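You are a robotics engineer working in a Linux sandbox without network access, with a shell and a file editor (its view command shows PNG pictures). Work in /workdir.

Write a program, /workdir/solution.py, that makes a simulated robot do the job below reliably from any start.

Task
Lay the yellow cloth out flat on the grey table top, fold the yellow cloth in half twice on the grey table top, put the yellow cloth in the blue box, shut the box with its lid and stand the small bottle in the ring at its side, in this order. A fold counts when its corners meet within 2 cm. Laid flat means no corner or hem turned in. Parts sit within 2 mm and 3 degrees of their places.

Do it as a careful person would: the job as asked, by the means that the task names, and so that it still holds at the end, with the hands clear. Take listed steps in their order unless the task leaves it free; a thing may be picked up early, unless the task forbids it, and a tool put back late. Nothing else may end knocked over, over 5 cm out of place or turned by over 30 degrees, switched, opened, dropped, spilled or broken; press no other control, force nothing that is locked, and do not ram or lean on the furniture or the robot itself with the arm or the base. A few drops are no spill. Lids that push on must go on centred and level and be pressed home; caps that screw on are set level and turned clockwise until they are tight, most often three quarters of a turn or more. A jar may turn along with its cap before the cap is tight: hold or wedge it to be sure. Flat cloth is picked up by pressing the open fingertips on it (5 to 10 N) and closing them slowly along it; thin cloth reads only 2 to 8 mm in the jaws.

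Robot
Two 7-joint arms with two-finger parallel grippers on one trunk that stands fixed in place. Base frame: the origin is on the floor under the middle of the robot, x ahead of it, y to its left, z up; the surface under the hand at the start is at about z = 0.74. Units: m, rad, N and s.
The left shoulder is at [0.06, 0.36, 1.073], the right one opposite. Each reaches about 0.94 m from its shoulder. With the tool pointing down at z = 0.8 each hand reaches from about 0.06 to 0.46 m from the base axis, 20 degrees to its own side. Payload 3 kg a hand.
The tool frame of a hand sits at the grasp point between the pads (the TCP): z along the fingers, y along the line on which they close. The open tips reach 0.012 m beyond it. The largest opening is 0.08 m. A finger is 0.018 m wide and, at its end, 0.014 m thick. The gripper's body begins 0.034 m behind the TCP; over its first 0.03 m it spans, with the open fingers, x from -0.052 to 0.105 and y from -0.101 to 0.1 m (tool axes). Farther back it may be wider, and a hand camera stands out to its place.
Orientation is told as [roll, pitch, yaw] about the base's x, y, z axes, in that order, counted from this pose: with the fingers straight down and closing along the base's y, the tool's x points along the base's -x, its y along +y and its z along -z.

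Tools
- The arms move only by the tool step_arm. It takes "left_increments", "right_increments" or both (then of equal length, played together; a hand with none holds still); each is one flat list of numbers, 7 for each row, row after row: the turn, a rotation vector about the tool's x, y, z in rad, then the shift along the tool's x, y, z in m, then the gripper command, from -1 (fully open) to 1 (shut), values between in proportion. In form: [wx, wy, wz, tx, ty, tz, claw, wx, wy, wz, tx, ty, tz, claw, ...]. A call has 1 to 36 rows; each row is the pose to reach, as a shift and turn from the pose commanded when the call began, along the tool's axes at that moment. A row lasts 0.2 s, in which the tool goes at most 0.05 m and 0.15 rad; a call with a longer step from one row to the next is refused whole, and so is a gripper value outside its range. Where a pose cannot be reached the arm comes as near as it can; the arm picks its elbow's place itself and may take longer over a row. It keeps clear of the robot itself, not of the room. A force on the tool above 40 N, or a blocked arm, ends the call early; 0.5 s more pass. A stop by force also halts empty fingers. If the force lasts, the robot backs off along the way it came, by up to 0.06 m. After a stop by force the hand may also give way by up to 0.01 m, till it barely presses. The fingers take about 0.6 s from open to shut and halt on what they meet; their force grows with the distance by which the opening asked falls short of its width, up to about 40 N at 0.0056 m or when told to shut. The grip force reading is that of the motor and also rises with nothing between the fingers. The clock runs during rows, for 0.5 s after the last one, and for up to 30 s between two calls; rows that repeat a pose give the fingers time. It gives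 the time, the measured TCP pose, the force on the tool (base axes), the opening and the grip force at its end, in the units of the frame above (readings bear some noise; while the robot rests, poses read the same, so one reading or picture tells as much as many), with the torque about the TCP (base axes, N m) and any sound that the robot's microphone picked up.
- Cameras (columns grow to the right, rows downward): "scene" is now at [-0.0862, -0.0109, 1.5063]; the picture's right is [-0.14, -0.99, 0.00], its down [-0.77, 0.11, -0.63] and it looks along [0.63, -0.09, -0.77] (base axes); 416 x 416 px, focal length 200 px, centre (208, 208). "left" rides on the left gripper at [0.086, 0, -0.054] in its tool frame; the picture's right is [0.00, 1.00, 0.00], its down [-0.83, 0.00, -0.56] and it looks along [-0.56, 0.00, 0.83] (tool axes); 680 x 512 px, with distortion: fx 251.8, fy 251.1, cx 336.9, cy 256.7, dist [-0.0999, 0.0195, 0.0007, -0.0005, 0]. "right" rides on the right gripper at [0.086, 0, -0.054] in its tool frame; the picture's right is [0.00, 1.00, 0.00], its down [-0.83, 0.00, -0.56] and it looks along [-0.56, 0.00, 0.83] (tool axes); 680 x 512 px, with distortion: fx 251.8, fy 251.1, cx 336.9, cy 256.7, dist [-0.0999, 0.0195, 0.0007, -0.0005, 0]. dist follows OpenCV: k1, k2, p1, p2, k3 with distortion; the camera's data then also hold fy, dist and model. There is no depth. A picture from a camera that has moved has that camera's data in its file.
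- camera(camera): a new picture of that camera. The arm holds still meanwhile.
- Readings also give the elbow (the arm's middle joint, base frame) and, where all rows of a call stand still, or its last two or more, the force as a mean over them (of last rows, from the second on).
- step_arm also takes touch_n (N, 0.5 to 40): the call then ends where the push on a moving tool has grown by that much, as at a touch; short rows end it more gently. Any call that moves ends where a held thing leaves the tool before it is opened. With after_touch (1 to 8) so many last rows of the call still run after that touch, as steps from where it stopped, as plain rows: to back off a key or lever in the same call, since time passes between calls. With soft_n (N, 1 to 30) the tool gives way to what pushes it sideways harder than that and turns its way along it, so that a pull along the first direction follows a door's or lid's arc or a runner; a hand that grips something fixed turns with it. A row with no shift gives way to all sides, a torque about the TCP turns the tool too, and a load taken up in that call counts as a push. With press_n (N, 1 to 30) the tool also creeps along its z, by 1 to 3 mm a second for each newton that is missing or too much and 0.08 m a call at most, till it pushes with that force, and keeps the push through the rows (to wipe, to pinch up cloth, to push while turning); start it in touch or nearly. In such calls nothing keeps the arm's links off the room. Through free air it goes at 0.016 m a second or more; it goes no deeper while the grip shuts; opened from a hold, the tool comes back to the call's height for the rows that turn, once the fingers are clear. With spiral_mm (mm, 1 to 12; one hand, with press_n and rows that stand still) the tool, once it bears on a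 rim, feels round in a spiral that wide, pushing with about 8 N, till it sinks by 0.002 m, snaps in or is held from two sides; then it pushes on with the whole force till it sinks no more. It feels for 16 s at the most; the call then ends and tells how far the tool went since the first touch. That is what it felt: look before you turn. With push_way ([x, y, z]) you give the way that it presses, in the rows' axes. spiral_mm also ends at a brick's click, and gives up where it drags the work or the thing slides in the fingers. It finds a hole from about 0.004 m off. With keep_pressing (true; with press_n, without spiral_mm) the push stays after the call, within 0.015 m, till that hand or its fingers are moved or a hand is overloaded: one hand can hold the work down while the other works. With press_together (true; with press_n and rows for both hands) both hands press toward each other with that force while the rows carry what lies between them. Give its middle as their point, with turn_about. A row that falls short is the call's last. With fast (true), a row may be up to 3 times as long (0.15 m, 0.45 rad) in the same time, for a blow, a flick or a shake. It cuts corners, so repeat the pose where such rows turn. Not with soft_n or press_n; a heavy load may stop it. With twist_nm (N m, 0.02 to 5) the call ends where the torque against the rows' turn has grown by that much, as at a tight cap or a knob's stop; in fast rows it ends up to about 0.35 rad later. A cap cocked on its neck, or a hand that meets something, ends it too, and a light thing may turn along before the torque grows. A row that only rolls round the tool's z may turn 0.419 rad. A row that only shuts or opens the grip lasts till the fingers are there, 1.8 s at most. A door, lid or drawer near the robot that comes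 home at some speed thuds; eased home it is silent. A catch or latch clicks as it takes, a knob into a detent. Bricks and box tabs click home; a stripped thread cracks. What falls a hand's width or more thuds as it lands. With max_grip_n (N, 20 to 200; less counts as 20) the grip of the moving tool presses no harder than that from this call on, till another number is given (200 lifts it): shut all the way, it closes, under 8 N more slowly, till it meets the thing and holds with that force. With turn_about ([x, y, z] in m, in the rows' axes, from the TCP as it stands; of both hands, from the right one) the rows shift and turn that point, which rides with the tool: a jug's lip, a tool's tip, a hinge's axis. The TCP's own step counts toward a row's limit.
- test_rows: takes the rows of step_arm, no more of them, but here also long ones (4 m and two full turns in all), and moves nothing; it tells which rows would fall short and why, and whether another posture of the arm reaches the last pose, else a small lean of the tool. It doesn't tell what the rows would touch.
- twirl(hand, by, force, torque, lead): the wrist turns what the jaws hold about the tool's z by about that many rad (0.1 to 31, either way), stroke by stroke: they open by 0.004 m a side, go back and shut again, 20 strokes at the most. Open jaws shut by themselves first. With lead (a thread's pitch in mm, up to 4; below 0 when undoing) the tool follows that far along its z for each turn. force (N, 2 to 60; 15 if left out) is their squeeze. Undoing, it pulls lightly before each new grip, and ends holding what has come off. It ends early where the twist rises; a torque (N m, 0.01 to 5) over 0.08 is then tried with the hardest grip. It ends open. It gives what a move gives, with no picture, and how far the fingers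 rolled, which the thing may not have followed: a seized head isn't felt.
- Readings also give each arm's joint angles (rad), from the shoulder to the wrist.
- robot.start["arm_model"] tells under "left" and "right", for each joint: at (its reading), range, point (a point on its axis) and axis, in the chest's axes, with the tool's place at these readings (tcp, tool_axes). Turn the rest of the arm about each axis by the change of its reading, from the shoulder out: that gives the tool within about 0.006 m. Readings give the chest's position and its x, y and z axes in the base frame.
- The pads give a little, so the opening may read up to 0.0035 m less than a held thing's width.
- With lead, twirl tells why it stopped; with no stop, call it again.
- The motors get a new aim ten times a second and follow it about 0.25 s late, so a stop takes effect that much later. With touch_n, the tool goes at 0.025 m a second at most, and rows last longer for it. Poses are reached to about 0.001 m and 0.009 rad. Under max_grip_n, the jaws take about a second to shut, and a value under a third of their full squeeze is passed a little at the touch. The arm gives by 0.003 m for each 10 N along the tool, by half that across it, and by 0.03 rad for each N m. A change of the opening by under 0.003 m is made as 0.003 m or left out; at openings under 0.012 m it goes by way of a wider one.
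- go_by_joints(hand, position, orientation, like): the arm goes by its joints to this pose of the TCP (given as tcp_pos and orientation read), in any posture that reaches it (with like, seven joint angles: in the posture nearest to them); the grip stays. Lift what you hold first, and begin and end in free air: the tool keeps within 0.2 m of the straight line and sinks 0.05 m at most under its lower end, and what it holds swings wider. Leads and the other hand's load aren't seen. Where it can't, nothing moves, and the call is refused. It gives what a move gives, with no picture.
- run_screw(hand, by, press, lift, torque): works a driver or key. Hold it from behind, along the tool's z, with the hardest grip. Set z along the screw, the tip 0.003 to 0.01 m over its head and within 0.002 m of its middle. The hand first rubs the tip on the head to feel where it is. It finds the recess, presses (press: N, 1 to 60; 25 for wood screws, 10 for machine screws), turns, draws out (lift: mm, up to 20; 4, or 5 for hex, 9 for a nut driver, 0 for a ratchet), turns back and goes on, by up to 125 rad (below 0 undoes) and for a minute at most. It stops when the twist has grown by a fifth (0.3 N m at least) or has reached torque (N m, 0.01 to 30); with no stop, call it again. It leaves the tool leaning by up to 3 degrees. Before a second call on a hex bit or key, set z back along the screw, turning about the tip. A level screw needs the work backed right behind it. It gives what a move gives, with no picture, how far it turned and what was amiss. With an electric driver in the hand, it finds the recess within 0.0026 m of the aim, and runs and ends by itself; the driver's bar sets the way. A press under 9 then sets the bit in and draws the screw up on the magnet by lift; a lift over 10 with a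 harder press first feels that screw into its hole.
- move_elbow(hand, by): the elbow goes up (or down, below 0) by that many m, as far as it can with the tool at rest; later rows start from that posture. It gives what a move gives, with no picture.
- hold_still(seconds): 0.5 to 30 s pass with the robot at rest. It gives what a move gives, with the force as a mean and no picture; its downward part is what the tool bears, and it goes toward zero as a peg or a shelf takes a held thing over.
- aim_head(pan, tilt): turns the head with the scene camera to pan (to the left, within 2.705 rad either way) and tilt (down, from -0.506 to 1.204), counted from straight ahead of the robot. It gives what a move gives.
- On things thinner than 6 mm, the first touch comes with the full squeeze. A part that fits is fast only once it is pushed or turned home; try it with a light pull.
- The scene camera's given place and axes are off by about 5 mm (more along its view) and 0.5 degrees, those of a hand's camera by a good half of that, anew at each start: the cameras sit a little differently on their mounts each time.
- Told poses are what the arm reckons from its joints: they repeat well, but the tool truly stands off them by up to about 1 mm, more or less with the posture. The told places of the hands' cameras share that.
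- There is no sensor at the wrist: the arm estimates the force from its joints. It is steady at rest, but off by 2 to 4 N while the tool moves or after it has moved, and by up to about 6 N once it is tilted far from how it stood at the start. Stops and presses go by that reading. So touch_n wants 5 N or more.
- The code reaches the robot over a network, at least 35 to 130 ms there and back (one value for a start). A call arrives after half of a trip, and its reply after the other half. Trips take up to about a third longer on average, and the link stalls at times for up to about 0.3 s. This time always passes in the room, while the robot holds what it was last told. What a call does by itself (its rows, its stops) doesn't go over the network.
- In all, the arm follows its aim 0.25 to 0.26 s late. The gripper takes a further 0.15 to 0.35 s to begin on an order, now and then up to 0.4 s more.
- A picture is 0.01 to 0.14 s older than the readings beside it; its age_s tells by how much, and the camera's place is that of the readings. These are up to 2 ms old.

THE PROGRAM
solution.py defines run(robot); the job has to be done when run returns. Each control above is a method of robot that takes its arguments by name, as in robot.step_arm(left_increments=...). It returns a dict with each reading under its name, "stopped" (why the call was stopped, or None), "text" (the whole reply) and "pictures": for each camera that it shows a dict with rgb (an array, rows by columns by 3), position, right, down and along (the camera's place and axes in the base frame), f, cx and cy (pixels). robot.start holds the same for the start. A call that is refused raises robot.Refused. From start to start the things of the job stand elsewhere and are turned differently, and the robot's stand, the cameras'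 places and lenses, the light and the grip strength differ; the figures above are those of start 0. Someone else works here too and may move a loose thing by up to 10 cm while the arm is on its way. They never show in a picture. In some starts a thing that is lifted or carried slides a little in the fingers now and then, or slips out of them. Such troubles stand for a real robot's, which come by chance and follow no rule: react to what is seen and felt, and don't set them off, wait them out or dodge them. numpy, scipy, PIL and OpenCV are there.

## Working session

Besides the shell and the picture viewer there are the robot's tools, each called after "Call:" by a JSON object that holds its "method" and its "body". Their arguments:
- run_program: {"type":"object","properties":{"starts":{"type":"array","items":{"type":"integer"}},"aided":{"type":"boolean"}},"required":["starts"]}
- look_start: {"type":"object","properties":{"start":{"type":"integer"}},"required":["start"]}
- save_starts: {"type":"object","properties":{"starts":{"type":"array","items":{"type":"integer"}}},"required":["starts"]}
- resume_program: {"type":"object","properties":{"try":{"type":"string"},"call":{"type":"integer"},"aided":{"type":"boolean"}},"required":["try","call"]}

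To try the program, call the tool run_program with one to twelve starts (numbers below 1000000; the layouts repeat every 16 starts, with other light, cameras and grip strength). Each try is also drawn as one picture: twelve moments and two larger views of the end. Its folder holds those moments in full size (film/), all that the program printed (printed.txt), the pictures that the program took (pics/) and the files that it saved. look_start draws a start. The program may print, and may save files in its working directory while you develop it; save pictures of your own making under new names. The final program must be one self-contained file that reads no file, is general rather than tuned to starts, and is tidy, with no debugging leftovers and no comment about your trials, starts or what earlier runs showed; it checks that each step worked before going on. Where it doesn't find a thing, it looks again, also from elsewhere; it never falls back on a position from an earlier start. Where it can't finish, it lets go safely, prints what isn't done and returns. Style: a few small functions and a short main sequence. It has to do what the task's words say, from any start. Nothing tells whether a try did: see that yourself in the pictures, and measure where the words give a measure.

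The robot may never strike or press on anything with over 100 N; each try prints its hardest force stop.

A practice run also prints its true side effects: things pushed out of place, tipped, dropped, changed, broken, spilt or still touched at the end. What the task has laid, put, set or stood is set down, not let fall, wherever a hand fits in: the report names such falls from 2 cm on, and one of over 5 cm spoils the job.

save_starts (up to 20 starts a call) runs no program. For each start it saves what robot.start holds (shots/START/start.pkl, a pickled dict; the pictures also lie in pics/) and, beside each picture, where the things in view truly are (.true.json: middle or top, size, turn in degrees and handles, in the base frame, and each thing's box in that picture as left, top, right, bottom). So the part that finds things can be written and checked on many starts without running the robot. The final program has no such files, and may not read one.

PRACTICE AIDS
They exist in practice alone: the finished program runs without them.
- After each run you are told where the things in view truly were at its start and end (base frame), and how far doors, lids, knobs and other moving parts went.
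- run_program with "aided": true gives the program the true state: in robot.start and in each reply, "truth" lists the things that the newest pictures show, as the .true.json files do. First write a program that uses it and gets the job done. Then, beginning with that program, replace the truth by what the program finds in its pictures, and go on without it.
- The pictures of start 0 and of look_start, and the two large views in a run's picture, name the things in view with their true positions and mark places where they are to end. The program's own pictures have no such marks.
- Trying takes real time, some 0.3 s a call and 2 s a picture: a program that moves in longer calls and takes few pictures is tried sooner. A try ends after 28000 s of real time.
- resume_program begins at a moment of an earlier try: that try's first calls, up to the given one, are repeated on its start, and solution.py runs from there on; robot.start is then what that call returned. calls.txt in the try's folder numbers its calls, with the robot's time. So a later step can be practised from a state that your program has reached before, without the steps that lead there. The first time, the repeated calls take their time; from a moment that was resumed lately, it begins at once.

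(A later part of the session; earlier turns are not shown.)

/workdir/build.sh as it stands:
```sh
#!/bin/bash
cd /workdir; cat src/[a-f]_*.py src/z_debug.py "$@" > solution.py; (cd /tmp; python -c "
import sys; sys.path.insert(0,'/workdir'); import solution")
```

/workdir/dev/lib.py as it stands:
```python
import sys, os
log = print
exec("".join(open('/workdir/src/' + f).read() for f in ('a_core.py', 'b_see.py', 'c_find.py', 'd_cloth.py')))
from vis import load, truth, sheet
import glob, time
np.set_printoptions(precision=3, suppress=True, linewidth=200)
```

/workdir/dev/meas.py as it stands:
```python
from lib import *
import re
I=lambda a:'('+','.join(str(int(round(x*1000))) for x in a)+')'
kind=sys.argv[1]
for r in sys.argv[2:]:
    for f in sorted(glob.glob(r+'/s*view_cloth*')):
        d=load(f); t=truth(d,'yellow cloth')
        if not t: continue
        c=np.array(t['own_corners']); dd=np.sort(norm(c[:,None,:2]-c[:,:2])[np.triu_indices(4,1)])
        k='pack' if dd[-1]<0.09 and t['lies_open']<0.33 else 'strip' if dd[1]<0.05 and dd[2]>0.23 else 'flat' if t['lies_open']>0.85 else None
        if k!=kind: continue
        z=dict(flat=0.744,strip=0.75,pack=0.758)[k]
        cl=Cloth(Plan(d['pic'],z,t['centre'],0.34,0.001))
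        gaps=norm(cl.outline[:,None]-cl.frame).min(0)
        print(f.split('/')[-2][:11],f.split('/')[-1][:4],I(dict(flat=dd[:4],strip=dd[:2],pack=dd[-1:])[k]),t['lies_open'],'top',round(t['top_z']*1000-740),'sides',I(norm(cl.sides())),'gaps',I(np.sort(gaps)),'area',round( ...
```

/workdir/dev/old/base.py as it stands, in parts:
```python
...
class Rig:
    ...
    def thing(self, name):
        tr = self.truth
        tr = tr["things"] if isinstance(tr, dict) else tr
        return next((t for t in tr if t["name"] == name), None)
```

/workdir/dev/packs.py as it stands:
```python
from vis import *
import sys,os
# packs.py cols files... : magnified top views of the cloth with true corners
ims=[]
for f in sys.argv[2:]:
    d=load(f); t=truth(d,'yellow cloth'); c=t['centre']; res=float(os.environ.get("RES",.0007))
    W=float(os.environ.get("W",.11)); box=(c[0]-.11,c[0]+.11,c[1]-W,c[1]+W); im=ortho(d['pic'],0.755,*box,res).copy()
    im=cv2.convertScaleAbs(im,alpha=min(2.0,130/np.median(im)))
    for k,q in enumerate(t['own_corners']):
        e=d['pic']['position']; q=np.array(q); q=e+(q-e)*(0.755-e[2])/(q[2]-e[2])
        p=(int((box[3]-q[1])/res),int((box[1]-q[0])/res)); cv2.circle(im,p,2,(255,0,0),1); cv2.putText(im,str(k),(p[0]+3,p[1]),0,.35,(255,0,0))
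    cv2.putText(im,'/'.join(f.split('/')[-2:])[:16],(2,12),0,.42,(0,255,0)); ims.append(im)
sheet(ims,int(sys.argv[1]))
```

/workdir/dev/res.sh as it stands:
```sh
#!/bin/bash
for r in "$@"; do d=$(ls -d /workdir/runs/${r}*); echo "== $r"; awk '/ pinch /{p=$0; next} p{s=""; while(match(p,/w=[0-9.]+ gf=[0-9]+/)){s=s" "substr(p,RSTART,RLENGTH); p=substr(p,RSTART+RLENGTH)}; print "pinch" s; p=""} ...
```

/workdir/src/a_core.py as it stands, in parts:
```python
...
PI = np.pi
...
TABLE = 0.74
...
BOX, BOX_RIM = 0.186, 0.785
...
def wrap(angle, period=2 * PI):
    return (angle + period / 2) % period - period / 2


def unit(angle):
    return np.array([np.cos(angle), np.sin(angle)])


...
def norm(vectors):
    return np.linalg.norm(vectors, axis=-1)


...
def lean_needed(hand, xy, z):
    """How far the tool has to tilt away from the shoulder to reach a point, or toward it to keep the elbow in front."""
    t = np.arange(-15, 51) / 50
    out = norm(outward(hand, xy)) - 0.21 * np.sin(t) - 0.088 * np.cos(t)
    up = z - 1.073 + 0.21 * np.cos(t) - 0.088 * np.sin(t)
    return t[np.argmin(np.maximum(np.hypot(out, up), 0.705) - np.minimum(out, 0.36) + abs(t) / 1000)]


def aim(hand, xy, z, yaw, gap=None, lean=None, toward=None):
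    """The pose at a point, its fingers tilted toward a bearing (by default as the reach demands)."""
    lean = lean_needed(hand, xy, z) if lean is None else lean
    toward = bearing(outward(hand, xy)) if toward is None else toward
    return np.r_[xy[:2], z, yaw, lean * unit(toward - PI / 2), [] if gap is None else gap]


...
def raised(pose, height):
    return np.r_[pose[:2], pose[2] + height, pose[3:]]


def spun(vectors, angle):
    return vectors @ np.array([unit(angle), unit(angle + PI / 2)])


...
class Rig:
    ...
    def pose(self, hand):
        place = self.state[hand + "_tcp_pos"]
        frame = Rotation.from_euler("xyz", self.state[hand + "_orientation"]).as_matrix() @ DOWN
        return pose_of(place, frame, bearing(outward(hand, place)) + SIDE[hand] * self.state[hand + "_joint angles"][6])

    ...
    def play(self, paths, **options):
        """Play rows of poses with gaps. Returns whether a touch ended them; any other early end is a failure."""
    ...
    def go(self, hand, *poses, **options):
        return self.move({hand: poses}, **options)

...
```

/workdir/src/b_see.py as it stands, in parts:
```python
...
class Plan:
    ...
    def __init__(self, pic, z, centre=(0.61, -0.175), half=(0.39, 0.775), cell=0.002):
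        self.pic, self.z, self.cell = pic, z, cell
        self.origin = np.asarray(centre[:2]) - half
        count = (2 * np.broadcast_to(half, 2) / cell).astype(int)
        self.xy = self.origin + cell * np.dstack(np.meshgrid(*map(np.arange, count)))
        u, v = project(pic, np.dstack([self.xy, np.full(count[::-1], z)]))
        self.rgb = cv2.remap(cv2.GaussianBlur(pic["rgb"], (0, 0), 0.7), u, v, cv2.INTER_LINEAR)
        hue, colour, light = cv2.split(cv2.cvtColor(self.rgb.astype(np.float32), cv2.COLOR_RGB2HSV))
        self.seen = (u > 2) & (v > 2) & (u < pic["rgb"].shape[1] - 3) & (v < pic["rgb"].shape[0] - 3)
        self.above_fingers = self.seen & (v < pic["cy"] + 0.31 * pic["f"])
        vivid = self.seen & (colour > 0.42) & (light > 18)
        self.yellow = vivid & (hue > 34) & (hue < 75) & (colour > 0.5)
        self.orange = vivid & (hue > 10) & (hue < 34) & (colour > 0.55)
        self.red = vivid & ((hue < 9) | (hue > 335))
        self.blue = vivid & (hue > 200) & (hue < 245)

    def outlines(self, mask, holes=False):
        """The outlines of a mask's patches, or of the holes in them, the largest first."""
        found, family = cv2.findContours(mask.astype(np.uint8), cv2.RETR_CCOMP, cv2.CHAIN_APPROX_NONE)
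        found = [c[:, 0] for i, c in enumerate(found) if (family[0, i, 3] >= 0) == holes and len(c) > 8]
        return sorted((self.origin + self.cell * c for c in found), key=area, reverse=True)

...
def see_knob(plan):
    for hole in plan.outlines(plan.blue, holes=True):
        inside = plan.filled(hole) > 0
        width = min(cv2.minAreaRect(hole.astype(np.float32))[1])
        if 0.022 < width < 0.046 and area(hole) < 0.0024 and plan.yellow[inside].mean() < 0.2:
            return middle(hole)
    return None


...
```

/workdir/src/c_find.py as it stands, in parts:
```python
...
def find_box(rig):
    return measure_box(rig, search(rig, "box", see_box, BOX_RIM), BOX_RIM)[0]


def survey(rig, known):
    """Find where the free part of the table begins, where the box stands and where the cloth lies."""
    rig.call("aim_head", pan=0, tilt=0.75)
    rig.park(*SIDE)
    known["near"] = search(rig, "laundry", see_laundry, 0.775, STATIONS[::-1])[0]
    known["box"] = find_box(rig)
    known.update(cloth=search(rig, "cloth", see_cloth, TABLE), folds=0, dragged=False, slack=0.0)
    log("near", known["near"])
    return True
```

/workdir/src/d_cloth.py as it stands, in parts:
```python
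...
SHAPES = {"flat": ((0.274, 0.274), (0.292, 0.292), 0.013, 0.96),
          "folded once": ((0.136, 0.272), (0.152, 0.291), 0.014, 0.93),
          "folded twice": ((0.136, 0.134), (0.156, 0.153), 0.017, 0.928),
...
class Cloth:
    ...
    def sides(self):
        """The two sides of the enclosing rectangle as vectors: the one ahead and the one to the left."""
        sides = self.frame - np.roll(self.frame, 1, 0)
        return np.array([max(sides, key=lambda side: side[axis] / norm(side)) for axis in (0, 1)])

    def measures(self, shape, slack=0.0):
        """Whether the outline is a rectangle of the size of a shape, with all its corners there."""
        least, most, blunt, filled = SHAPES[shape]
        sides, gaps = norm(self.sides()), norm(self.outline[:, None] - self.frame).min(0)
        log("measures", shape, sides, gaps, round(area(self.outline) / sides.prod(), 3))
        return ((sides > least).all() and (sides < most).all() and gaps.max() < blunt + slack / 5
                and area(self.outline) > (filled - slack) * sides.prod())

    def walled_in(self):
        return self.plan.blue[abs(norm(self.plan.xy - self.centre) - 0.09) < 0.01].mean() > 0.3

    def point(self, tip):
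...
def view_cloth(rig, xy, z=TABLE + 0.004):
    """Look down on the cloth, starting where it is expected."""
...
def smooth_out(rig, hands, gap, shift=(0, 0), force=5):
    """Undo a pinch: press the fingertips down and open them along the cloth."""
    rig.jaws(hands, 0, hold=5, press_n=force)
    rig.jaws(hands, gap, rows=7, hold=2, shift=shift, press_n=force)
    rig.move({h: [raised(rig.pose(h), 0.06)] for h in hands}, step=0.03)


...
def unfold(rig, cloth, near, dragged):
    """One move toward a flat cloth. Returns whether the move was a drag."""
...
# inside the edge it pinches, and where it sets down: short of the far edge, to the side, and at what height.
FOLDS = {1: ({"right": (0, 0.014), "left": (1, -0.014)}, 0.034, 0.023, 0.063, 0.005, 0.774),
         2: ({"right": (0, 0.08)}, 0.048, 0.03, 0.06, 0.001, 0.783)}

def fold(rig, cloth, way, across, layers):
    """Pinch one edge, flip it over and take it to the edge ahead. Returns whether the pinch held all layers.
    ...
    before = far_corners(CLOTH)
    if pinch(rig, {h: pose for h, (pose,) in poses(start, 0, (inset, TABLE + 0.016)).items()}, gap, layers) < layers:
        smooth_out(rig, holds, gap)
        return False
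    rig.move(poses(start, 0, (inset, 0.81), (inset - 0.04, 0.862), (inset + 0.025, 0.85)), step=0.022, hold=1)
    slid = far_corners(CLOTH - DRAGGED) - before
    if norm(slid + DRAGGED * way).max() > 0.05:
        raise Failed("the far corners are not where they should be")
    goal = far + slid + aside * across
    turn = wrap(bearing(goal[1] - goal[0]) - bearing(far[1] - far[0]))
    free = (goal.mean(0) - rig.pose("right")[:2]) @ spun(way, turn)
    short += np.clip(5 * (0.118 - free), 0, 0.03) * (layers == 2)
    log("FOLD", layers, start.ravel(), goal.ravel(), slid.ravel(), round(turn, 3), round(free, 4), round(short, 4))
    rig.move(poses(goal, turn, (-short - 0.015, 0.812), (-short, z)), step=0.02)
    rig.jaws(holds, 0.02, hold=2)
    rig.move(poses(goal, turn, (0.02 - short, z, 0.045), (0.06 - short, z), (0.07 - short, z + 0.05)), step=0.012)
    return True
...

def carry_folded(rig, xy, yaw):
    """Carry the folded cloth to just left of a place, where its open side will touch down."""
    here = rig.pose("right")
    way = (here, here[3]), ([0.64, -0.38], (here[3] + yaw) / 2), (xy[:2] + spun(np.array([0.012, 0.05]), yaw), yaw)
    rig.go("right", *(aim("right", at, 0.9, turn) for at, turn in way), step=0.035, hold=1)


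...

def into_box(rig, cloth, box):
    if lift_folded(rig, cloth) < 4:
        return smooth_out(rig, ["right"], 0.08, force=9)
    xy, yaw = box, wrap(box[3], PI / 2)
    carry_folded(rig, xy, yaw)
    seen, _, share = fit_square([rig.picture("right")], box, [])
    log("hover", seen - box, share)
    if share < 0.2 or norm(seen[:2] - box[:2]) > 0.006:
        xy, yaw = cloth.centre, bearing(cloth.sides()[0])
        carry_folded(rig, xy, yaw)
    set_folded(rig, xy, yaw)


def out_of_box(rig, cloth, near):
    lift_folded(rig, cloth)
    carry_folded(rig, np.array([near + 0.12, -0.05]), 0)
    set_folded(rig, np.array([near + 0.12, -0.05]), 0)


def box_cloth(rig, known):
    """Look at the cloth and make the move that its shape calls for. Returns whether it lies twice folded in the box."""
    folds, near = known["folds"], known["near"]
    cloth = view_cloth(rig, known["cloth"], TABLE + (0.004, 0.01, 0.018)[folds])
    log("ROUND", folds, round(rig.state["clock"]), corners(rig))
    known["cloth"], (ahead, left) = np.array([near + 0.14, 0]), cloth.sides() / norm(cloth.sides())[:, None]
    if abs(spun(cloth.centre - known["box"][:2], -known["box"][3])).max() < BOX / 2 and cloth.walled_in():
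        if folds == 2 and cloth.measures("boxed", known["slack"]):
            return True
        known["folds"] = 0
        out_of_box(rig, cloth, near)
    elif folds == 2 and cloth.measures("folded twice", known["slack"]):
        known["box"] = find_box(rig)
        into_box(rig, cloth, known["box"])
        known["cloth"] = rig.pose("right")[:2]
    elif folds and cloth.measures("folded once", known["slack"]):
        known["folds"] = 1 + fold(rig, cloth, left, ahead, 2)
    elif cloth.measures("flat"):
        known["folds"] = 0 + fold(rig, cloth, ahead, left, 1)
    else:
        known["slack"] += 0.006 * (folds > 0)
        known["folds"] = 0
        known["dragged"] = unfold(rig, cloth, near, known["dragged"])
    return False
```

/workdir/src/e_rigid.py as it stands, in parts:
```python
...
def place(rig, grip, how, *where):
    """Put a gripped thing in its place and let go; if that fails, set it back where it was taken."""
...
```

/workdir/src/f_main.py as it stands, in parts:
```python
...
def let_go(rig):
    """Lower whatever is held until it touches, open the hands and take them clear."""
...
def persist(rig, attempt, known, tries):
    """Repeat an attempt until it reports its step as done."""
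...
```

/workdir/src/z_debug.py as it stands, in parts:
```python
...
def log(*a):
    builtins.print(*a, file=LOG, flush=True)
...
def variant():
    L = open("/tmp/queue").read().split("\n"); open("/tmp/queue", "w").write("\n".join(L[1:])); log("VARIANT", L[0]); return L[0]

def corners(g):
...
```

View /tmp/m.png

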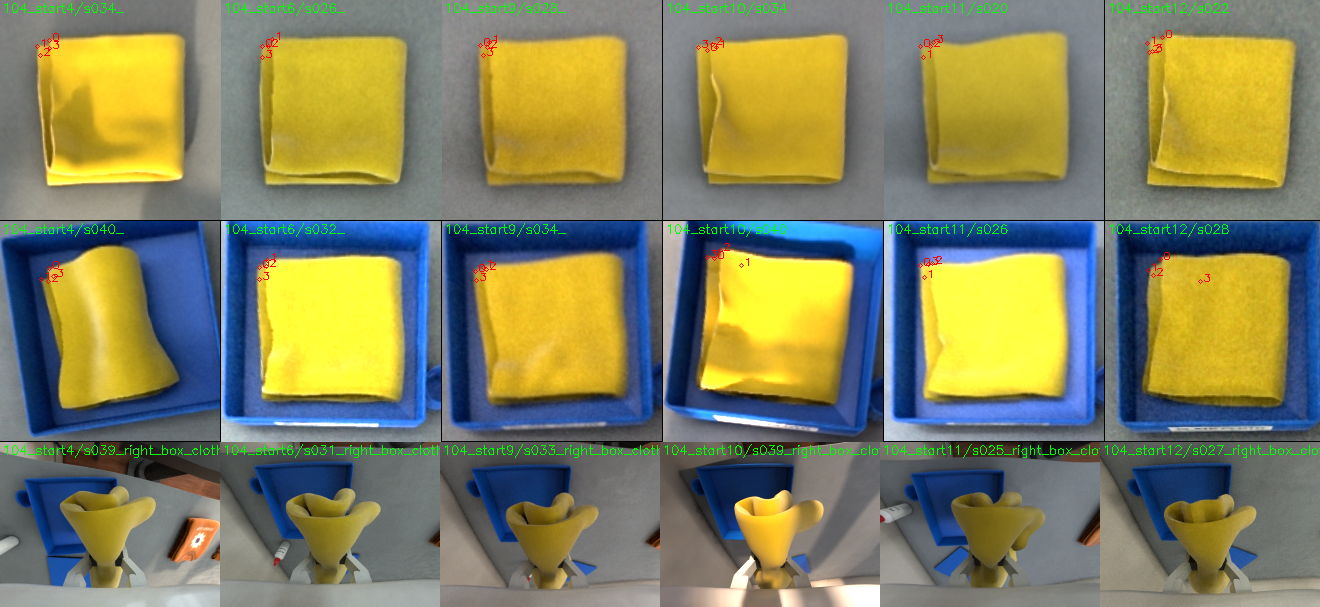

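```bash
cd /workdir && python - <<'E'
s=open('src/a_core.py').read()
s=s.replace('''    return t[np.argmin(np.maximum(np.hypot(out, up), 0.705) - np.minimum(out, 0.36) + abs(t) / 1000)]''','''    least = np.interp(z, [0.8, 1.02], [0.22, 0.36])
    return t[np.argmin(np.maximum(np.hypot(out, up), 0.705) - np.minimum(out, least) + abs(t) / 1000)]''')
open('src/a_core.py','w').write(s)
s=open('src/b_see.py').read()
s=s.replace('''        self.blue = vivid & (hue > 200) & (hue < 245)
''','''        self.blue = vivid & (hue > 200) & (hue < 245)
        self.bluish = self.seen & (colour > 0.26) & (hue > 195) & (hue < 260)
''')
s=s.replace('''    for hole in plan.outlines(plan.blue, holes=True):
''','''    for hole in plan.outlines(plan.blue, holes=True) + plan.outlines(plan.bluish, holes=True):
''')
open('src/b_see.py','w').write(s)
s=open('src/d_cloth.py').read()
a=s.index('def carry_folded'); b=s.index('def into_box')
s=s[:a]+'''# The way down of the folded cloth (ahead, left, height): its hanging open side trails, so that no corner tucks under.
LANDING = np.array([(0.014, 0.082, 0.9), (0.014, 0.082, 0.836), (0.01, 0.055, 0.818), (0.005, 0.028, 0.804), (0, 0, 0.783), (0, 0, 0.772)])


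def landing(xy, yaw):
    return [aim("right", xy[:2] + spun(place[:2], yaw), place[2], yaw) for place in LANDING]


def carry_folded(rig, xy, yaw):
    here = rig.pose("right")
    rig.go("right", aim("right", here, 0.9, here[3]), aim("right", [0.64, -0.38], 0.9, (here[3] + yaw) / 2),
           landing(xy, yaw)[0], step=0.035, hold=1)


def set_folded(rig, xy, yaw):
    rig.go("right", landing(xy, yaw)[1])
    rig.go("right", *landing(xy, yaw)[2:], step=0.005, touch_n=8)
    smooth_out(rig, ["right"], 0.08, -0.015 * unit(yaw + PI / 2), force=9)


'''+s[b:]
open('src/d_cloth.py','w').write(s)
E
cat dev/moments.py dev/e30.py; for s in 4 10 12; do grep -n "hover" runs/104_start$s/log.txt | head -1; grep -n -B12 -A1 "smooth_out" runs/104_start$s/log.txt | grep -E "shot.*(measure|into_box)" | tail -2| cut -c1-60; done
```

```text
import sys,re
# moments.py rundir : call numbers of the views that begin each round
r=sys.argv[1]; C=[l for l in open(r+'/calls.txt')]
cams=[l for l in C if re.search(r'\bcamera\b',l)]
L=open(r+'/log.txt').read().split('\n'); n=0
for l in L:
    if l.startswith('  shot'): n=int(l.split()[1])
    if l.startswith('ROUND') and (' 1.0 ' in l or 'ROUND 0' not in l): print(r[-10:],'call',cams[n-1].split()[0],l[:40])
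def err(g, tag, yaw):
    c = np.array(g.thing("yellow cloth")["own_corners"]) * 1000
    if tag == "pack": g.order = np.argsort(-c[:, 2])
    c = c[g.order]; d = c - [*c[2:, :2].mean(0), 740]; d[:, :2] = spun(d[:, :2], -yaw)
    log("ERR", tag, *d.round().astype(int), "max", norm(c[:, None, :2] - c[:, :2]).max().round())

def glide(rig, hands, gap, shift, rows=6, hold=2, **options):
    end = {h: np.r_[rig.pose(h) + np.r_[shift, 0, 0, 0, 0], gap] for h in hands}
    rig.play({h: [*np.linspace(np.r_[rig.pose(h), rig.gap[h]], end[h], rows + 1)[1:], *[end[h]] * hold] for h in hands}, **options)

def carry(rig, cloth, box, x=0.0, y=0.0, gap=0.08, force=9, close=0.0, drag=(0, 0), opening=0.0, press=5, ext=0.0, touch=8, zd=0.777, path=None):
    ahead, left = cloth.sides() / norm(cloth.sides())[:, None]; h = "right"; y0 = bearing(ahead)
    p = aim(h, cloth.centre + x * ahead + y * left, TABLE + 0.025, y0)
    rig.travel({h: np.r_[p[:2], 0.82, p[3:6], gap]})
    rig.go(h, np.r_[p[:2], 0.769, p[3:6]], step=0.004, touch_n=10)
    rig.jaws([h], gap, hold=6, press_n=force)
    if close: glide(rig, [h], 0.02, close * left, rows=8, hold=0, press_n=force, max_grip_n=40)
    rig.jaws([h], 0, rows=3, hold=1, press_n=force, max_grip_n=40)
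    rig.go(h, raised(rig.pose(h), 0.015), step=0.015); log("ERR width", rig.width(h))
    yaw = wrap(box[3], PI / 2); seat = box[:2] + spun(np.array([x, y + opening]), yaw); drag = spun(np.array(drag), yaw)
    at = lambda s, ahead=0: box[:2] + spun(np.array([x + ahead, s]), yaw)
    carry_folded(rig, at(path[0][0], *path[0][2:]) if path else seat + drag, yaw)
    rig.picture(h, "side"); err(rig, "lifted", yaw)
    if path:
        rig.go(h, aim(h, at(path[0][0], *path[0][2:]), path[0][1], yaw))
        rig.go(h, *(aim(h, at(s, *a), z, yaw) for s, z, *a in path[1:]), aim(h, seat, 0.783, yaw), step=0.008)
    else: rig.go(h, aim(h, seat + drag, 0.822, yaw))
    if drag.any(): rig.go(h, aim(h, seat, zd + 0.006, yaw), step=0.006)
    rig.go(h, aim(h, seat, 0.772, yaw), step=0.004, touch_n=touch)
    rig.picture(h, "side"); err(rig, "down", yaw)
    if press:
        rig.jaws([h], 0, hold=3, press_n=press)
        glide(rig, [h], gap, -(opening + ext) * unit(yaw + PI / 2), rows=8, press_n=press)
    else:
        glide(rig, [h], gap, -(opening + ext) * unit(yaw + PI / 2), rows=8)
    rig.go(h, raised(rig.pose(h), 0.06), step=0.03)
    return yaw

def run(robot):
    g = Rig(robot); V = eval(variant())
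    c = view_cloth(g, np.array([0.72, -0.02]), 0.758); err(g, "pack", 0)
    b = g.thing("blue box")["centre"]
    box = min([np.array(v) for v in ([0.375, -0.664, 0, -2.007], [0.382, -0.667, 0, -1.641], [0.438, -0.69, 0, 1.431], [0.365, -0.699, 0, -1.484])], key=lambda v: norm(v[:2] + 0.0185 * unit(v[3]) - b[:2]))
    log("BOX", box, b)
    yaw = carry(g, c, box, **V)
    c = view_cloth(g, box[:2], 0.758); c.measures(CLOTH, CLOTH, 0, 0, 0); err(g, "after", yaw)
280:hover [0.0009 0.0012 0.     0.0025 0.     0.    ] 0.592741935483871
271-  shot 38 right find_box-measure_box [[0.772, 0.032, 0.7
279-  shot 39 right box_cloth-into_box [[0.429, -0.487, 0.84
251:hover [0.0006 0.0008 0.     0.0012 0.     0.    ] 0.6
242-  shot 38 right find_box-measure_box [[0.828, 0.04, 0.74
250-  shot 39 right box_cloth-into_box [[0.489, -0.672, 0.83
154:hover [0.     0.0006 0.     0.0016 0.     0.    ] 0.592741935483871
145-  shot 26 right find_box-measure_box [[0.847, 0.019, 0.7
153-  shot 27 right box_cloth-into_box [[0.557, -0.615, 0.86
```

```bash
cd /workdir && for s in 4 10 12; do python dev/moments.py runs/104_start$s; done; cat > dev/e33.py <<'E'
def err(g, tag, yaw):
    c = np.array(g.thing("yellow cloth")["own_corners"]) * 1000
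    if tag == "pack": g.order = np.argsort(-c[:, 2])
    c = c[g.order]; d = c - [*c[2:, :2].mean(0), 740]; d[:, :2] = spun(d[:, :2], -yaw)
    log("ERR", tag, *d.round().astype(int), "max", norm(c[:, None, :2] - c[:, :2]).max().round())

def run(robot):
    g = Rig(robot); near, cycles, code = eval(variant()); exec(code, globals())
    c = view_cloth(g, np.array([near + 0.13, -0.02]), 0.758); err(g, "pack", 0)
    box = find_box(g)
    for k in range(cycles):
        into_box(g, c, box)
        c = view_cloth(g, box[:2], 0.758); c.measures("boxed"); err(g, "boxed", wrap(box[3], PI / 2))
        if k == cycles - 1: break
        out_of_box(g, c, near)
        c = view_cloth(g, np.array([near + 0.13, -0.02]), 0.758); c.measures("folded twice"); err(g, "table", 0)
E
./build.sh dev/e33.py; printf '0.618, 2, ""\n0.618, 2, ""\n0.568, 2, ""\n' > /tmp/queue
```

```text
104_start4 call 187 ROUND 0 445 open 1.0 sides [276 276 276 
104_start4 call 205 ROUND 1 474 STRIP 13 13
104_start4 call 221 ROUND 2 499 PACK 13 [ 3 -6 20] [ 1  7 14
104_start4 call 245 ROUND 2 546 PACK 13 [ 6 -4 23] [-2  6 18
04_start10 call 79 ROUND 0 186 open 1.0 sides [275 277 278 
04_start10 call 97 ROUND 1 221 STRIP 13 24
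04_start10 call 113 ROUND 2 247 STRIP 13 22
04_start10 call 161 ROUND 0 353 open 1.0 sides [275 276 277 
04_start10 call 179 ROUND 1 383 STRIP 9 13
04_start10 call 195 ROUND 2 410 PACK 18 [-4 -2 21] [-3 13 14
04_start10 call 219 ROUND 2 459 PACK 30 [-3  2 34] [-3 18 23
04_start12 call 80 ROUND 0 182 open 1.0 sides [275 276 277 
04_start12 call 98 ROUND 1 216 STRIP 7 10
04_start12 call 114 ROUND 2 240 PACK 16 [  4 -13  21] [ 4  3
04_start12 call 138 ROUND 2 285 PACK 52 [ 7 13 27] [ 6 28 11
```

Call:
{"method": "resume_program", "body": {"try": "104_start12", "call": 114, "aided": true}}

```text
start 12: the program ran to its end; ended at 350 s after 55 calls; force stops 0; side effects: none; picture: runs/105_start12/film.png
truly, at the start (base frame, m): yellow cloth middle [0.563, -0.373, 0.756], its own corners [[0.538, -0.378, 0.742], [0.55, -0.5, 0.745], [0.629, -0.478, 0.743], [0.65, -0.287, 0.743]], 41% lying open; grey table top top [0.647, -0.153, 0.74], turned 90.0 degrees; cloth box top [0.484, -0.71, 0.744], turned -89.0 degrees; blue box middle [0.484, -0.728, 0.762], turned -89.0 degrees; blue lid middle [0.754, -0.56, 0.757], turned -27.0 degrees; small bottle middle [0.685, -0.728, 0.787], turned -130.0 degrees; folded orange t-shirt middle [0.499, -0.115, 0.771], turned -89.0 degrees; folded orange t-shirt middle [0.502, -0.11, 0.75], turned -91.0 degrees; orange t-shirt middle [0.524, 0.284, 0.766], its own corners (two of the hem, then the upper outer ends) [[0.542, 0.277, 0.741], [0.508, 0.335, 0.741], [0.486, 0.371, 0.745], [0.59, 0.211, 0.741]], the middle of its top edge [0.524, 0.399, 0.741], 24% lying open
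truly, at the end (base frame, m): yellow cloth middle [0.482, -0.714, 0.758], its own corners [[0.544, -0.655, 0.772], [0.542, -0.642, 0.769], [0.541, -0.646, 0.76], [0.534, -0.669, 0.746]], 25% lying open; grey table top top [0.647, -0.153, 0.74], turned 90.0 degrees; cloth box top [0.484, -0.71, 0.744], turned -89.0 degrees; blue box middle [0.484, -0.728, 0.762], turned -89.0 degrees; blue lid middle [0.754, -0.56, 0.757], turned -27.0 degrees; small bottle middle [0.685, -0.728, 0.787], turned -130.0 degrees; orange t-shirt middle [0.524, 0.284, 0.766], its own corners (two of the hem, then the upper outer ends) [[0.542, 0.277, 0.741], [0.508, 0.335, 0.741], [0.486, 0.371, 0.745], [0.59, 0.211, 0.741]], the middle of its top edge [0.524, 0.399, 0.741], 24% lying open
```

Call:
{"method": "resume_program", "body": {"try": "104_start10", "call": 195, "aided": true}}

```text
start 10: the program ran to its end; ended at 532 s after 58 calls; force stops 0; side effects: none; picture: runs/106_start10/film.png
truly, at the start (base frame, m): yellow cloth middle [0.596, -0.358, 0.758], its own corners [[0.572, -0.369, 0.742], [0.519, -0.45, 0.768], [0.665, -0.46, 0.743], [0.684, -0.279, 0.743]], 39% lying open; grey table top top [0.647, -0.153, 0.74], turned 90.0 degrees; cloth box top [0.41, -0.735, 0.744], turned -97.0 degrees; blue box middle [0.408, -0.753, 0.762], turned -97.0 degrees; blue lid middle [0.773, -0.619, 0.757], turned 19.0 degrees; small bottle middle [0.559, -0.732, 0.787], turned 6.0 degrees; folded orange t-shirt middle [0.499, -0.115, 0.771], turned -89.0 degrees; folded orange t-shirt middle [0.502, -0.11, 0.75], turned -91.0 degrees; orange t-shirt middle [0.524, 0.284, 0.766], its own corners (two of the hem, then the upper outer ends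) [[0.542, 0.277, 0.741], [0.508, 0.335, 0.741], [0.486, 0.371, 0.745], [0.59, 0.211, 0.741]], the middle of its top edge [0.524, 0.399, 0.741], 24% lying open
truly, at the end (base frame, m): yellow cloth middle [0.409, -0.733, 0.763], its own corners [[0.483, -0.693, 0.753], [0.488, -0.688, 0.747], [0.479, -0.709, 0.765], [0.483, -0.693, 0.759]], 21% lying open; grey table top top [0.647, -0.153, 0.74], turned 90.0 degrees; cloth box top [0.41, -0.735, 0.744], turned -97.0 degrees; blue box middle [0.408, -0.753, 0.762], turned -97.0 degrees; blue lid middle [0.773, -0.619, 0.757], turned 19.0 degrees; small bottle middle [0.559, -0.732, 0.787], turned 6.0 degrees; orange t-shirt middle [0.524, 0.284, 0.766], its own corners (two of the hem, then the upper outer ends) [[0.542, 0.277, 0.741], [0.508, 0.335, 0.741], [0.486, 0.371, 0.745], [0.59, 0.211, 0.741]], the middle of its top edge [0.524, 0.399, 0.741], 24% lying open
```

Call:
{"method": "resume_program", "body": {"try": "104_start4", "call": 221, "aided": true}}

```text
start 4: the program ran to its end; ended at 611 s after 57 calls; force stops 0; side effects: none; picture: runs/107_start4/film.png
truly, at the start (base frame, m): yellow cloth middle [0.488, -0.363, 0.758], its own corners [[0.465, -0.372, 0.743], [0.411, -0.449, 0.762], [0.557, -0.471, 0.744], [0.579, -0.287, 0.743]], 39% lying open; grey table top top [0.597, -0.153, 0.74], turned 90.0 degrees; cloth box top [0.375, -0.588, 0.744], turned -82.0 degrees; blue box middle [0.377, -0.606, 0.762], turned -82.0 degrees; blue lid middle [0.612, -0.602, 0.757], turned 88.0 degrees; small bottle middle [0.464, -0.783, 0.787], turned -41.0 degrees; folded orange t-shirt middle [0.449, -0.115, 0.771], turned -89.0 degrees; folded orange t-shirt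 middle [0.452, -0.11, 0.75], turned -91.0 degrees; orange t-shirt middle [0.474, 0.284, 0.766], its own corners (two of the hem, then the upper outer ends) [[0.492, 0.277, 0.741], [0.458, 0.335, 0.741], [0.436, 0.371, 0.745], [0.54, 0.211, 0.741]], the middle of its top edge [0.474, 0.399, 0.741], 24% lying open
truly, at the end (base frame, m): yellow cloth middle [0.368, -0.59, 0.762], its own corners [[0.429, -0.54, 0.762], [0.421, -0.524, 0.758], [0.421, -0.529, 0.752], [0.437, -0.534, 0.747]], 21% lying open; grey table top top [0.597, -0.153, 0.74], turned 90.0 degrees; cloth box top [0.375, -0.588, 0.744], turned -82.0 degrees; blue box middle [0.377, -0.606, 0.762], turned -82.0 degrees; blue lid middle [0.612, -0.602, 0.757], turned 88.0 degrees; small bottle middle [0.464, -0.783, 0.787], turned -41.0 degrees; orange t-shirt middle [0.474, 0.284, 0.766], its own corners (two of the hem, then the upper outer ends) [[0.492, 0.277, 0.741], [0.458, 0.335, 0.741], [0.436, 0.371, 0.745], [0.54, 0.211, 0.741]], the middle of its top edge [0.474, 0.399, 0.741], 24% lying open
```

```bash
cd /workdir; dev/res.sh 105 106 107; grep -h "shot.*into_box" runs/10[567]*/log.txt | cut -c1-150; grep -h -E "carry_folded|set_folded" runs/107*/log.txt | cut -c1-170 | head -4
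```

```text
== 105
VARIANT 0.618, 2, ""
ERR pack [3 -13 21] [4 3 13] [-2 1 8] [2 -1 3] max 16.0
pinch w=0.0218 gf=21
measures boxed [0.1458 0.1462] [0.0082 0.0077 0.0055 0.0071] 0.935
ERR boxed [3 -9 24] [2 7 18] [1 1 12] [-1 -1 7] max 16.0
pinch w=0.0214 gf=20
measures folded twice [0.1492 0.1364] [0.0062 0.0068 0.0095 0.007 ] 0.929
ERR table [6 -2 27] [4 13 23] [2 8 17] [-2 -8 3] max 22.0
pinch w=0.0206 gf=21
measures boxed [0.1493 0.1378] [0.0089 0.0059 0.0087 0.0088] 0.917
ERR boxed [7 2 32] [5 15 29] [4 11 20] [-4 -11 6] max 28.0
== 106
VARIANT 0.618, 2, ""
ERR pack [-4 -2 21] [-3 13 14] [-3 4 9] [3 -4 5] max 18.0
pinch w=0.0163 gf=33
measures boxed [0.1475 0.1412] [0.0086 0.0087 0.0103 0.0032] 0.93
ERR boxed [4 -15 26] [3 0 20] [3 -3 14] [-3 3 7] max 19.0
pinch w=0.0177 gf=30
measures folded twice [0.154 0.132] [0.0072 0.0122 0.017 0.0108] 0.871
ERR table [-1 -17 21] [0 0 16] [1 -3 10] [-1 3 3] max 20.0
pinch w=0.0179 gf=32
measures boxed [0.1656 0.1233] [0.009 0.0154 0.0328 0.0195] 0.774
ERR boxed [-4 -19 25] [-2 -3 19] [-2 -3 13] [2 3 7] max 23.0
== 107
VARIANT 0.568, 2, ""
ERR pack [3 -6 20] [1 7 14] [-5 4 9] [5 -4 3] max 13.0
pinch w=0.0173 gf=23
measures boxed [0.1463 0.1406] [0.004 0.0034 0.0187 0.0119] 0.919
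ERR boxed [3 -6 24] [1 6 18] [-3 2 13] [3 -2 7] max 13.0
pinch w=0.0187 gf=21
measures folded twice [0.158 0.126] [0.0076 0.0057 0.0128 0.0212] 0.87
ERR table [3 -12 19] [0 4 14] [-3 1 9] [3 -1 3] max 16.0
pinch w=0.0223 gf=24
measures boxed [0.1506 0.1313] [0.0187 0.0075 0.0123 0.0293] 0.768
ERR boxed [-1 -8 22] [-7 9 18] [-8 4 12] [8 -4 7] max 19.0
  shot 6 right run-into_box [[0.559, -0.579, 0.866], [0.559, -0.583, 0.842], [0.551, -0.591, 0.837], [0.555, -0.613, 0.821]] 0.15
  shot 9 right run-into_box [[0.55, -0.583, 0.869], [0.551, -0.591, 0.844], [0.549, -0.597, 0.843], [0.55, -0.617, 0.832]] 0.14
  shot 6 right run-into_box [[0.494, -0.641, 0.83], [0.491, -0.654, 0.813], [0.498, -0.63, 0.858], [0.495, -0.631, 0.834]] 0.13
  shot 9 right run-into_box [[0.496, -0.646, 0.847], [0.499, -0.657, 0.834], [0.493, -0.629, 0.886], [0.497, -0.639, 0.855]] 0.11
  shot 6 right run-into_box [[0.438, -0.46, 0.851], [0.434, -0.467, 0.829], [0.428, -0.472, 0.825], [0.438, -0.493, 0.821]] 0.14
  shot 9 right run-into_box [[0.423, -0.463, 0.881], [0.421, -0.46, 0.865], [0.42, -0.466, 0.863], [0.435, -0.501, 0.84]] 0.13
t=533.0 carry_folded R [ 0.376 -0.505  0.899  0.15   0.045  0.109] F=[-0.7, -3.1, 0.0] w=0.0169 gf=23 E=[ 0.08 -0.34  1.4 ] q=[-0.8 -0.2  0.4  2.8  0.1  0.7 -0.7] 
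t=534.0 set_folded R [ 0.376 -0.506  0.836  0.149  0.006 -0.006] F=[-1.0, -1.3, 0.4] w=0.0169 gf=23 E=[ 0.13 -0.39  1.39] q=[-0.8 -0.   0.4  2.9  0.1  0.3 -0.6] 
t=539.5 set_folded R [ 0.376 -0.59   0.774  0.152  0.002 -0.002] F=[-2.5, -2.1, 3.8] w=0.0169 gf=23 E=[ 0.18 -0.48  1.35] q=[-0.8  0.3  0.1  2.7 -0.3  0.1 -0.6] 
t=563.9 carry_folded R [ 0.699  0.034  0.901  0.005  0.    -0.005] F=[-0.9, -1.8, 3.2] w=0.0187 gf=21 E=[ 0.33 -0.26  1.22] q=[ 0.2  0.9  0.5  1.3 -0.4  1.1  0.7] 
```

```bash
cd /workdir/dev && python meas.py strip ../runs/104_start*; cat f1.py | head -30; grep -h "^FOLD 1" ../runs/104_start10/log.txt | sed -E 's/ +/ /g'
```

```text
104_start10 s018 (13,25) 0.51 top 20 sides (145,287) gaps (5,7,7,13) area 389 fill 0.934
104_start10 s031 (10,13) 0.52 top 21 sides (141,286) gaps (4,5,7,8) area 385 fill 0.955
104_start11 s017 (13,17) 0.53 top 19 sides (140,285) gaps (5,5,10,12) area 380 fill 0.951
104_start12 s019 (7,10) 0.52 top 23 sides (144,286) gaps (5,6,7,9) area 387 fill 0.943
104_start4 s031 (13,14) 0.51 top 20 sides (146,286) gaps (5,7,8,11) area 390 fill 0.935
104_start6 s023 (13,18) 0.53 top 22 sides (140,286) gaps (5,5,8,11) area 383 fill 0.958
104_start9 s025 (12,14) 0.52 top 22 sides (142,287) gaps (6,8,9,10) area 386 fill 0.945
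from vis import *
import sys,re
# f1.py rundirs : first-fold errors
ims=[]
for r in sys.argv[1:]:
    L=open(r+'/log.txt').read().split('\n')
    for i,l in enumerate(L):
        if l.startswith('FOLD') and "'left'" in l:
            n=lambda l:int(l.split()[1])
            before=[n(x) for x in L[:i] if x.startswith('  shot') and 'view_cloth' in x][-1]
            mid=[n(x) for x in L[:i] if x.startswith('  shot')][-1]
            after=[n(x) for x in L[i:] if x.startswith('  shot') and 'view_cloth' in x]
            if not after: continue
            f=lambda k:glob.glob(f'{r}/s{k:03d}*')[0]
            c0,cm,c1=[np.array(truth(load(f(k)),'yellow cloth')['own_corners'])*1000 for k in (before,mid,after[0])]
            d=c0[:,:2]-c0[:,:2].mean(0); o=[int(np.argmax(d@w)) for w in ([-1,-1],[1,-1],[1,1],[-1,1])]
            c0,cm,c1=c0[o],cm[o],c1[o]
            v=np.array([float(x) for x in re.findall(r'-?\d+\.\d*',l)])[:8].reshape(4,2)*1000
            w=[x for x in L[:i] if ' pinch ' in x][-1]
            I=lambda a:str(np.round(a).astype(int)).replace('  ',' ').replace('[ ','[')
            print(r[-11:],after[0],'T-B R',I((c1[0]-c1[1])),'L',I((c1[3]-c1[2])),'| start err R',I(v[1]-c0[0,:2]),'L',I(v[0]-c0[3,:2]),'goal err R',I(v[3]-cm[1,:2]),'L',I(v[2]-cm[2,:2]),'B moved',I(c1[1,:2]-cm[1,:2]),I(c1[2,:2]-cm[2,:2]),re.findall(r'w=([0-9.]+)',w))
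            a=(c0[1]+c0[2]-c0[0]-c0[3])[:2]; a/=np.linalg.norm(a); F=np.array([a,[-a[1],a[0]]])
            print('     turn %.1f'%np.degrees(np.arctan2(a[1],a[0])),'B slide R',I(F@(cm[1]-c0[1])[:2]),'L',I(F@(cm[2]-c0[2])[:2]),'hand move R',I(F@(v[3]-v[1])),'L',I(F@(v[2]-v[0])),'T mid R',I(cm[0]-c0[0]),'L',I(cm[3]-c0[3]))
            ims.append(f(after[0]))
open('/tmp/files','w').write(' '.join(ims))
FOLD 1 [ 0.6557 -0.1417 0.6529 0.1381] [ 0.817 -0.1321 0.8199 0.1462] [-0.1153 0.0007 -0.115 -0.0005] -0.001 0.1161 0.063
FOLD 1 [ 0.6549 -0.1406 0.653 0.1368] [ 0.8213 -0.1341 0.8206 0.1431] [-0.1115 0.004 -0.1147 0.0021] 0.012 0.1192 0.063
```

```bash
cd /workdir/dev && python - <<'E'
s=open('f1.py').read()
s=s.replace('''l.startswith('FOLD') and "'left'" in l''','''l.startswith('FOLD 1')''').replace('''[:8].reshape(4,2)*1000''','''[:8].reshape(4,2)[[1,0,3,2]]*1000''')
open('f1.py','w').write(s)
E
python f1.py ../runs/104_start* | cut -c1-170; W=0.16 RES=0.0011 python packs.py 7 $(cat /tmp/files)
```

```text
104_start10 18 T-B R [18 17 11] L [-9 10 6] | start err R [2 -1] L [0 1] goal err R [3 8] L [5 9] B moved [-1 0] [1 0] ['0.0039', '0.0039']
     turn 0.0 B slide R [-115  1] L [-115  0] hand move R [161 10] L [167  8] T mid R [40 0 81] L [41 -1 80]
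104_start10 31 T-B R [5 12 13] L [-7 7 7] | start err R [3 -2] L [0 1] goal err R [4 7] L [5 8] B moved [0 0] [0 0] ['0.0039', '0.0041']
     turn -0.9 B slide R [-111  2] L [-114  0] hand move R [166  9] L [167  9] T mid R [42 -1 81] L [39 0 82]
104_start11 17 T-B R [5 12 5] L [-15  7  5] | start err R [0 -1] L [0 -1] goal err R [-1 7] L [-2 3] B moved [0 0] [0 1] ['0.0038', '0.0038']
     turn 0.8 B slide R [-112  0] L [-110  -1] hand move R [164  6] L [165  4] T mid R [41 -2 80] L [41 0 80]
104_start12 19 T-B R [0 10 18] L [-7 2 14] | start err R [0 -3] L [1 0] goal err R [1 -1] L [3 2] B moved [-1 0] [0 0] ['0.0042', '0.0042']
     turn -0.3 B slide R [-103  3] L [-107  1] hand move R [175  4] L [171  4] T mid R [38 5 81] L [39 -1 83]
/104_start4 31 T-B R [2 13 13] L [-12  7 16] | start err R [2 -4] L [0 0] goal err R [3 5] L [0 8] B moved [0 0] [0 0] ['0.0043', '0.004']
     turn -0.7 B slide R [-110  0] L [-113  -1] hand move R [167  8] L [163  7] T mid R [40 0 81] L [38 0 82]
/104_start6 23 T-B R [-6 11 15] L [-17  5 14] | start err R [-1 -1] L [0 1] goal err R [0 4] L [0 5] B moved [0 0] [0 0] ['0.004', '0.0042']
     turn 0.0 B slide R [-110  3] L [-113  1] hand move R [168  8] L [164  5] T mid R [46 -1 92] L [37 -6 85]
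/104_start9 25 T-B R [5 11 14] L [-14  2 14] | start err R [-1 -1] L [-1 2] goal err R [0 3] L [1 5] B moved [0 0] [0 0] ['0.0036', '0.004']
     turn 0.8 B slide R [-106  6] L [-113  5] hand move R [172  9] L [167  9] T mid R [44 3 87] L [37 -4 84]
```

View /tmp/m.png

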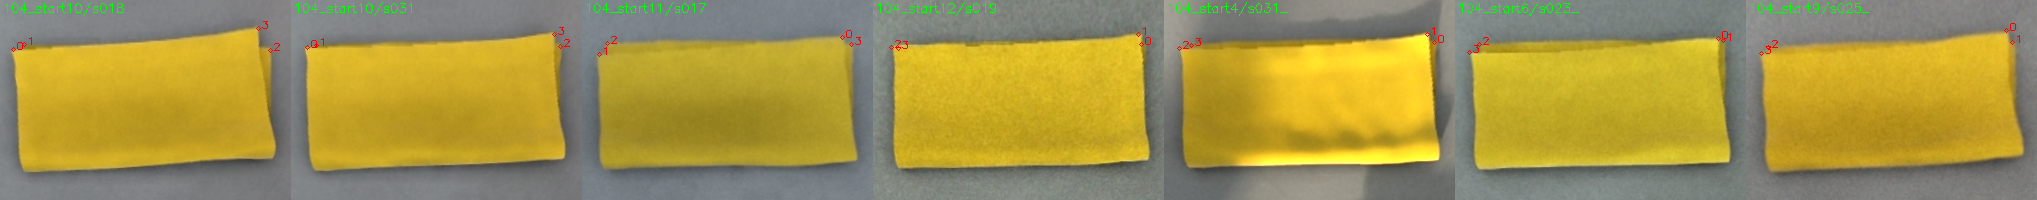

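```bash
cd /workdir && python - <<'E'
s=open('src/d_cloth.py').read()
s=s.replace('''"folded once": ((0.136, 0.272), (0.152, 0.291), 0.014, 0.93)''','''"folded once": ((0.136, 0.272), (0.152, 0.291), 0.0125, 0.93)''')
s=s.replace('''def measures(self, shape, slack=0.0):''','''def measures(self, shape, slack=0):''')
s=s.replace('''    def walled_in(self):
        return self.plan.blue[abs(norm(self.plan.xy - self.centre) - 0.09) < 0.01].mean() > 0.3
''','''    def lies_in(self, box):
        around = abs(norm(self.plan.xy - self.centre) - 0.09) < 0.01
        return abs(spun(self.centre - box[:2], -box[3])).max() < BOX / 2 and self.plan.blue[around].mean() > 0.3
''')
s=s.replace('''0.034, 0.023, 0.063, 0.005, 0.774)''','''0.034, 0.023, 0.063, (0.005, 0.001), 0.774)''').replace('''0.048, 0.03, 0.06, 0.001, 0.783)''','''0.048, 0.03, 0.06, (0.001, 0.001), 0.783)''')
s=s.replace("goal = far + slid + aside * across","goal = far + slid + np.outer(aside, across)")
a=s.index('def box_cloth')
s=s[:a]+'''def box_cloth(rig, known):
    """Look at the cloth and make the move that its shape calls for. Returns whether it lies twice folded in the box.

    A poor fold is shaken out and made anew. The test eases for a shape that has passed it before, and after many misses.
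    """
    folds, near = known["folds"], known["near"]
    cloth = view_cloth(rig, known["cloth"], TABLE + (0.004, 0.01, 0.018)[folds])
    log("ROUND", folds, round(rig.state["clock"]), corners(rig))
    boxed = cloth.lies_in(known["box"])
    shape = "boxed" if boxed else ("flat", "folded once", "folded twice")[folds]
    slack = 0.02 * (shape == known["passed"]) + 0.005 * max(0, known["misses"] - 2)
    good = cloth.measures(shape, slack) and (folds == 2 or not boxed)
    known.update(cloth=np.array([near + 0.14, 0]), passed=shape if good else None)
    ahead, left = cloth.sides() / norm(cloth.sides())[:, None]
    if not good:
        known.update(folds=0, misses=known["misses"] + (folds > 0))
        known["dragged"] = out_of_box(rig, cloth, near) if boxed else unfold(rig, cloth, near, known["dragged"])
    elif folds < 2:
        known["folds"] += fold(rig, cloth, *((left, ahead, 2) if folds else (ahead, left, 1)))
    elif not boxed:
        known["box"] = find_box(rig)
        into_box(rig, cloth, known["box"])
        known["cloth"] = rig.pose("right")[:2]
    return good and boxed
'''
open('src/d_cloth.py','w').write(s)
s=open('src/c_find.py').read()
s=s.replace("folds=0, dragged=False, slack=0.0)","folds=0, dragged=False, passed=None, misses=0)")
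open('src/c_find.py','w').write(s)
s=open('src/e_rigid.py').read()
open('src/e_rigid.py','w').write(s)
E
./build.sh; grep -n -E "^(cap|ring|knob off)|pick_up R|insert_bottle" runs/104_start11/log.txt | cut -c1-120; grep -n "" runs/104_start11/calls.txt | sed -n 168,184p | cut -c1-100
```

```text
163:t=278.9 pick_up R [ 0.637 -0.721  0.819 -0.054  0.003 -0.   ] F=[-1.0, 1.1, -1.1] w=0.06 gf=0 E=[ 0.26 -0.54  1.25] 
165:t=281.8 pick_up R [ 0.635 -0.722  0.768 -0.065  0.004 -0.   ] F=[1.2, -0.5, 0.4] w=0.06 gf=0 E=[ 0.28 -0.55  1.22] q
167:t=283.9 pick_up R [ 0.635 -0.722  0.768 -0.065  0.004 -0.   ] F=[1.0, -0.3, 0.0] w=0.0269 gf=43 E=[ 0.28 -0.55  1.22
183:knob off [ 0.0016 -0.0005 -0.0002]
199:cap [ 0.3579 -0.8416  0.8184] 0.07118793847826456 [ 0.3733 -0.6724  0.788  -0.0075  0.      0.    ]
200:ring [ 0.3173 -0.7825]
201:t=323.7 pick_up R [ 0.358 -0.842  0.854 -1.571 -0.12   0.   ] F=[-1.8, -1.0, -0.3] w=0.0602 gf=0 E=[ 0.16 -0.52  1.3
203:t=326.6 pick_up R [ 0.358 -0.841  0.804 -1.571 -0.122  0.   ] F=[-0.8, 0.6, 1.0] w=0.0602 gf=0 E=[ 0.17 -0.55  1.31]
205:t=328.7 pick_up R [ 0.358 -0.842  0.804 -1.571 -0.122  0.   ] F=[-0.6, 0.7, 1.0] w=0.0286 gf=43 E=[ 0.17 -0.55  1.31
206:t=330.7 insert_bottle R [ 0.318 -0.782  0.859 -1.571 -0.124 -0.002] F=[0.1, 1.3, -0.9] w=0.0286 gf=44 E=[ 0.13 -0.49
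228:cap [ 0.3169 -0.7827  0.8223] 0.0004680670803976673 [ 0.3732 -0.6724  0.788  -0.0079  0.      0.    ]
168:168 315.4 s step_arm
169:169 315.5 s camera
170:170 318.5 s step_arm
171:171 318.6 s camera
172:172 321.7 s step_arm
173:173 321.8 s camera
174:174 323.7 s step_arm
175:175 323.8 s camera
176:176 326.6 s step_arm
177:177 326.7 s camera
178:178 328.7 s step_arm
179:179 330.7 s step_arm
180:180 331.5 s step_arm
181:181 336.4 s step_arm
182:182 338.4 s step_arm
183:183 339.6 s step_arm
184:184 340.4 s step_arm
```

```bash
cd /workdir && cat > dev/e34.py <<'E'
def run(robot):
    g = Rig(robot); path = eval(variant()); p = g.pose("right")
    g.go("right", raised(p, 0.084), step=0.03)
    if len(path) > 1: g.go("right", *[np.r_[q, p[3:]] for q in path[:-1]])
    p = g.pose("right")
    g.play({"right": [np.r_[p[:3] + (np.array(path[-1]) - p[:3]) * k / 5, p[3:], 0.04] for k in range(1, 6)]})
    let_go(g)
    log("PRINT result", persist(g, stand_bottle, {}, 5))
    let_go(g)
E
./build.sh dev/e34.py; printf '[(0.55,-0.6,0.888),(0.5,-0.53,0.888)]\n' > /tmp/queue
```

```text
(no output)
```

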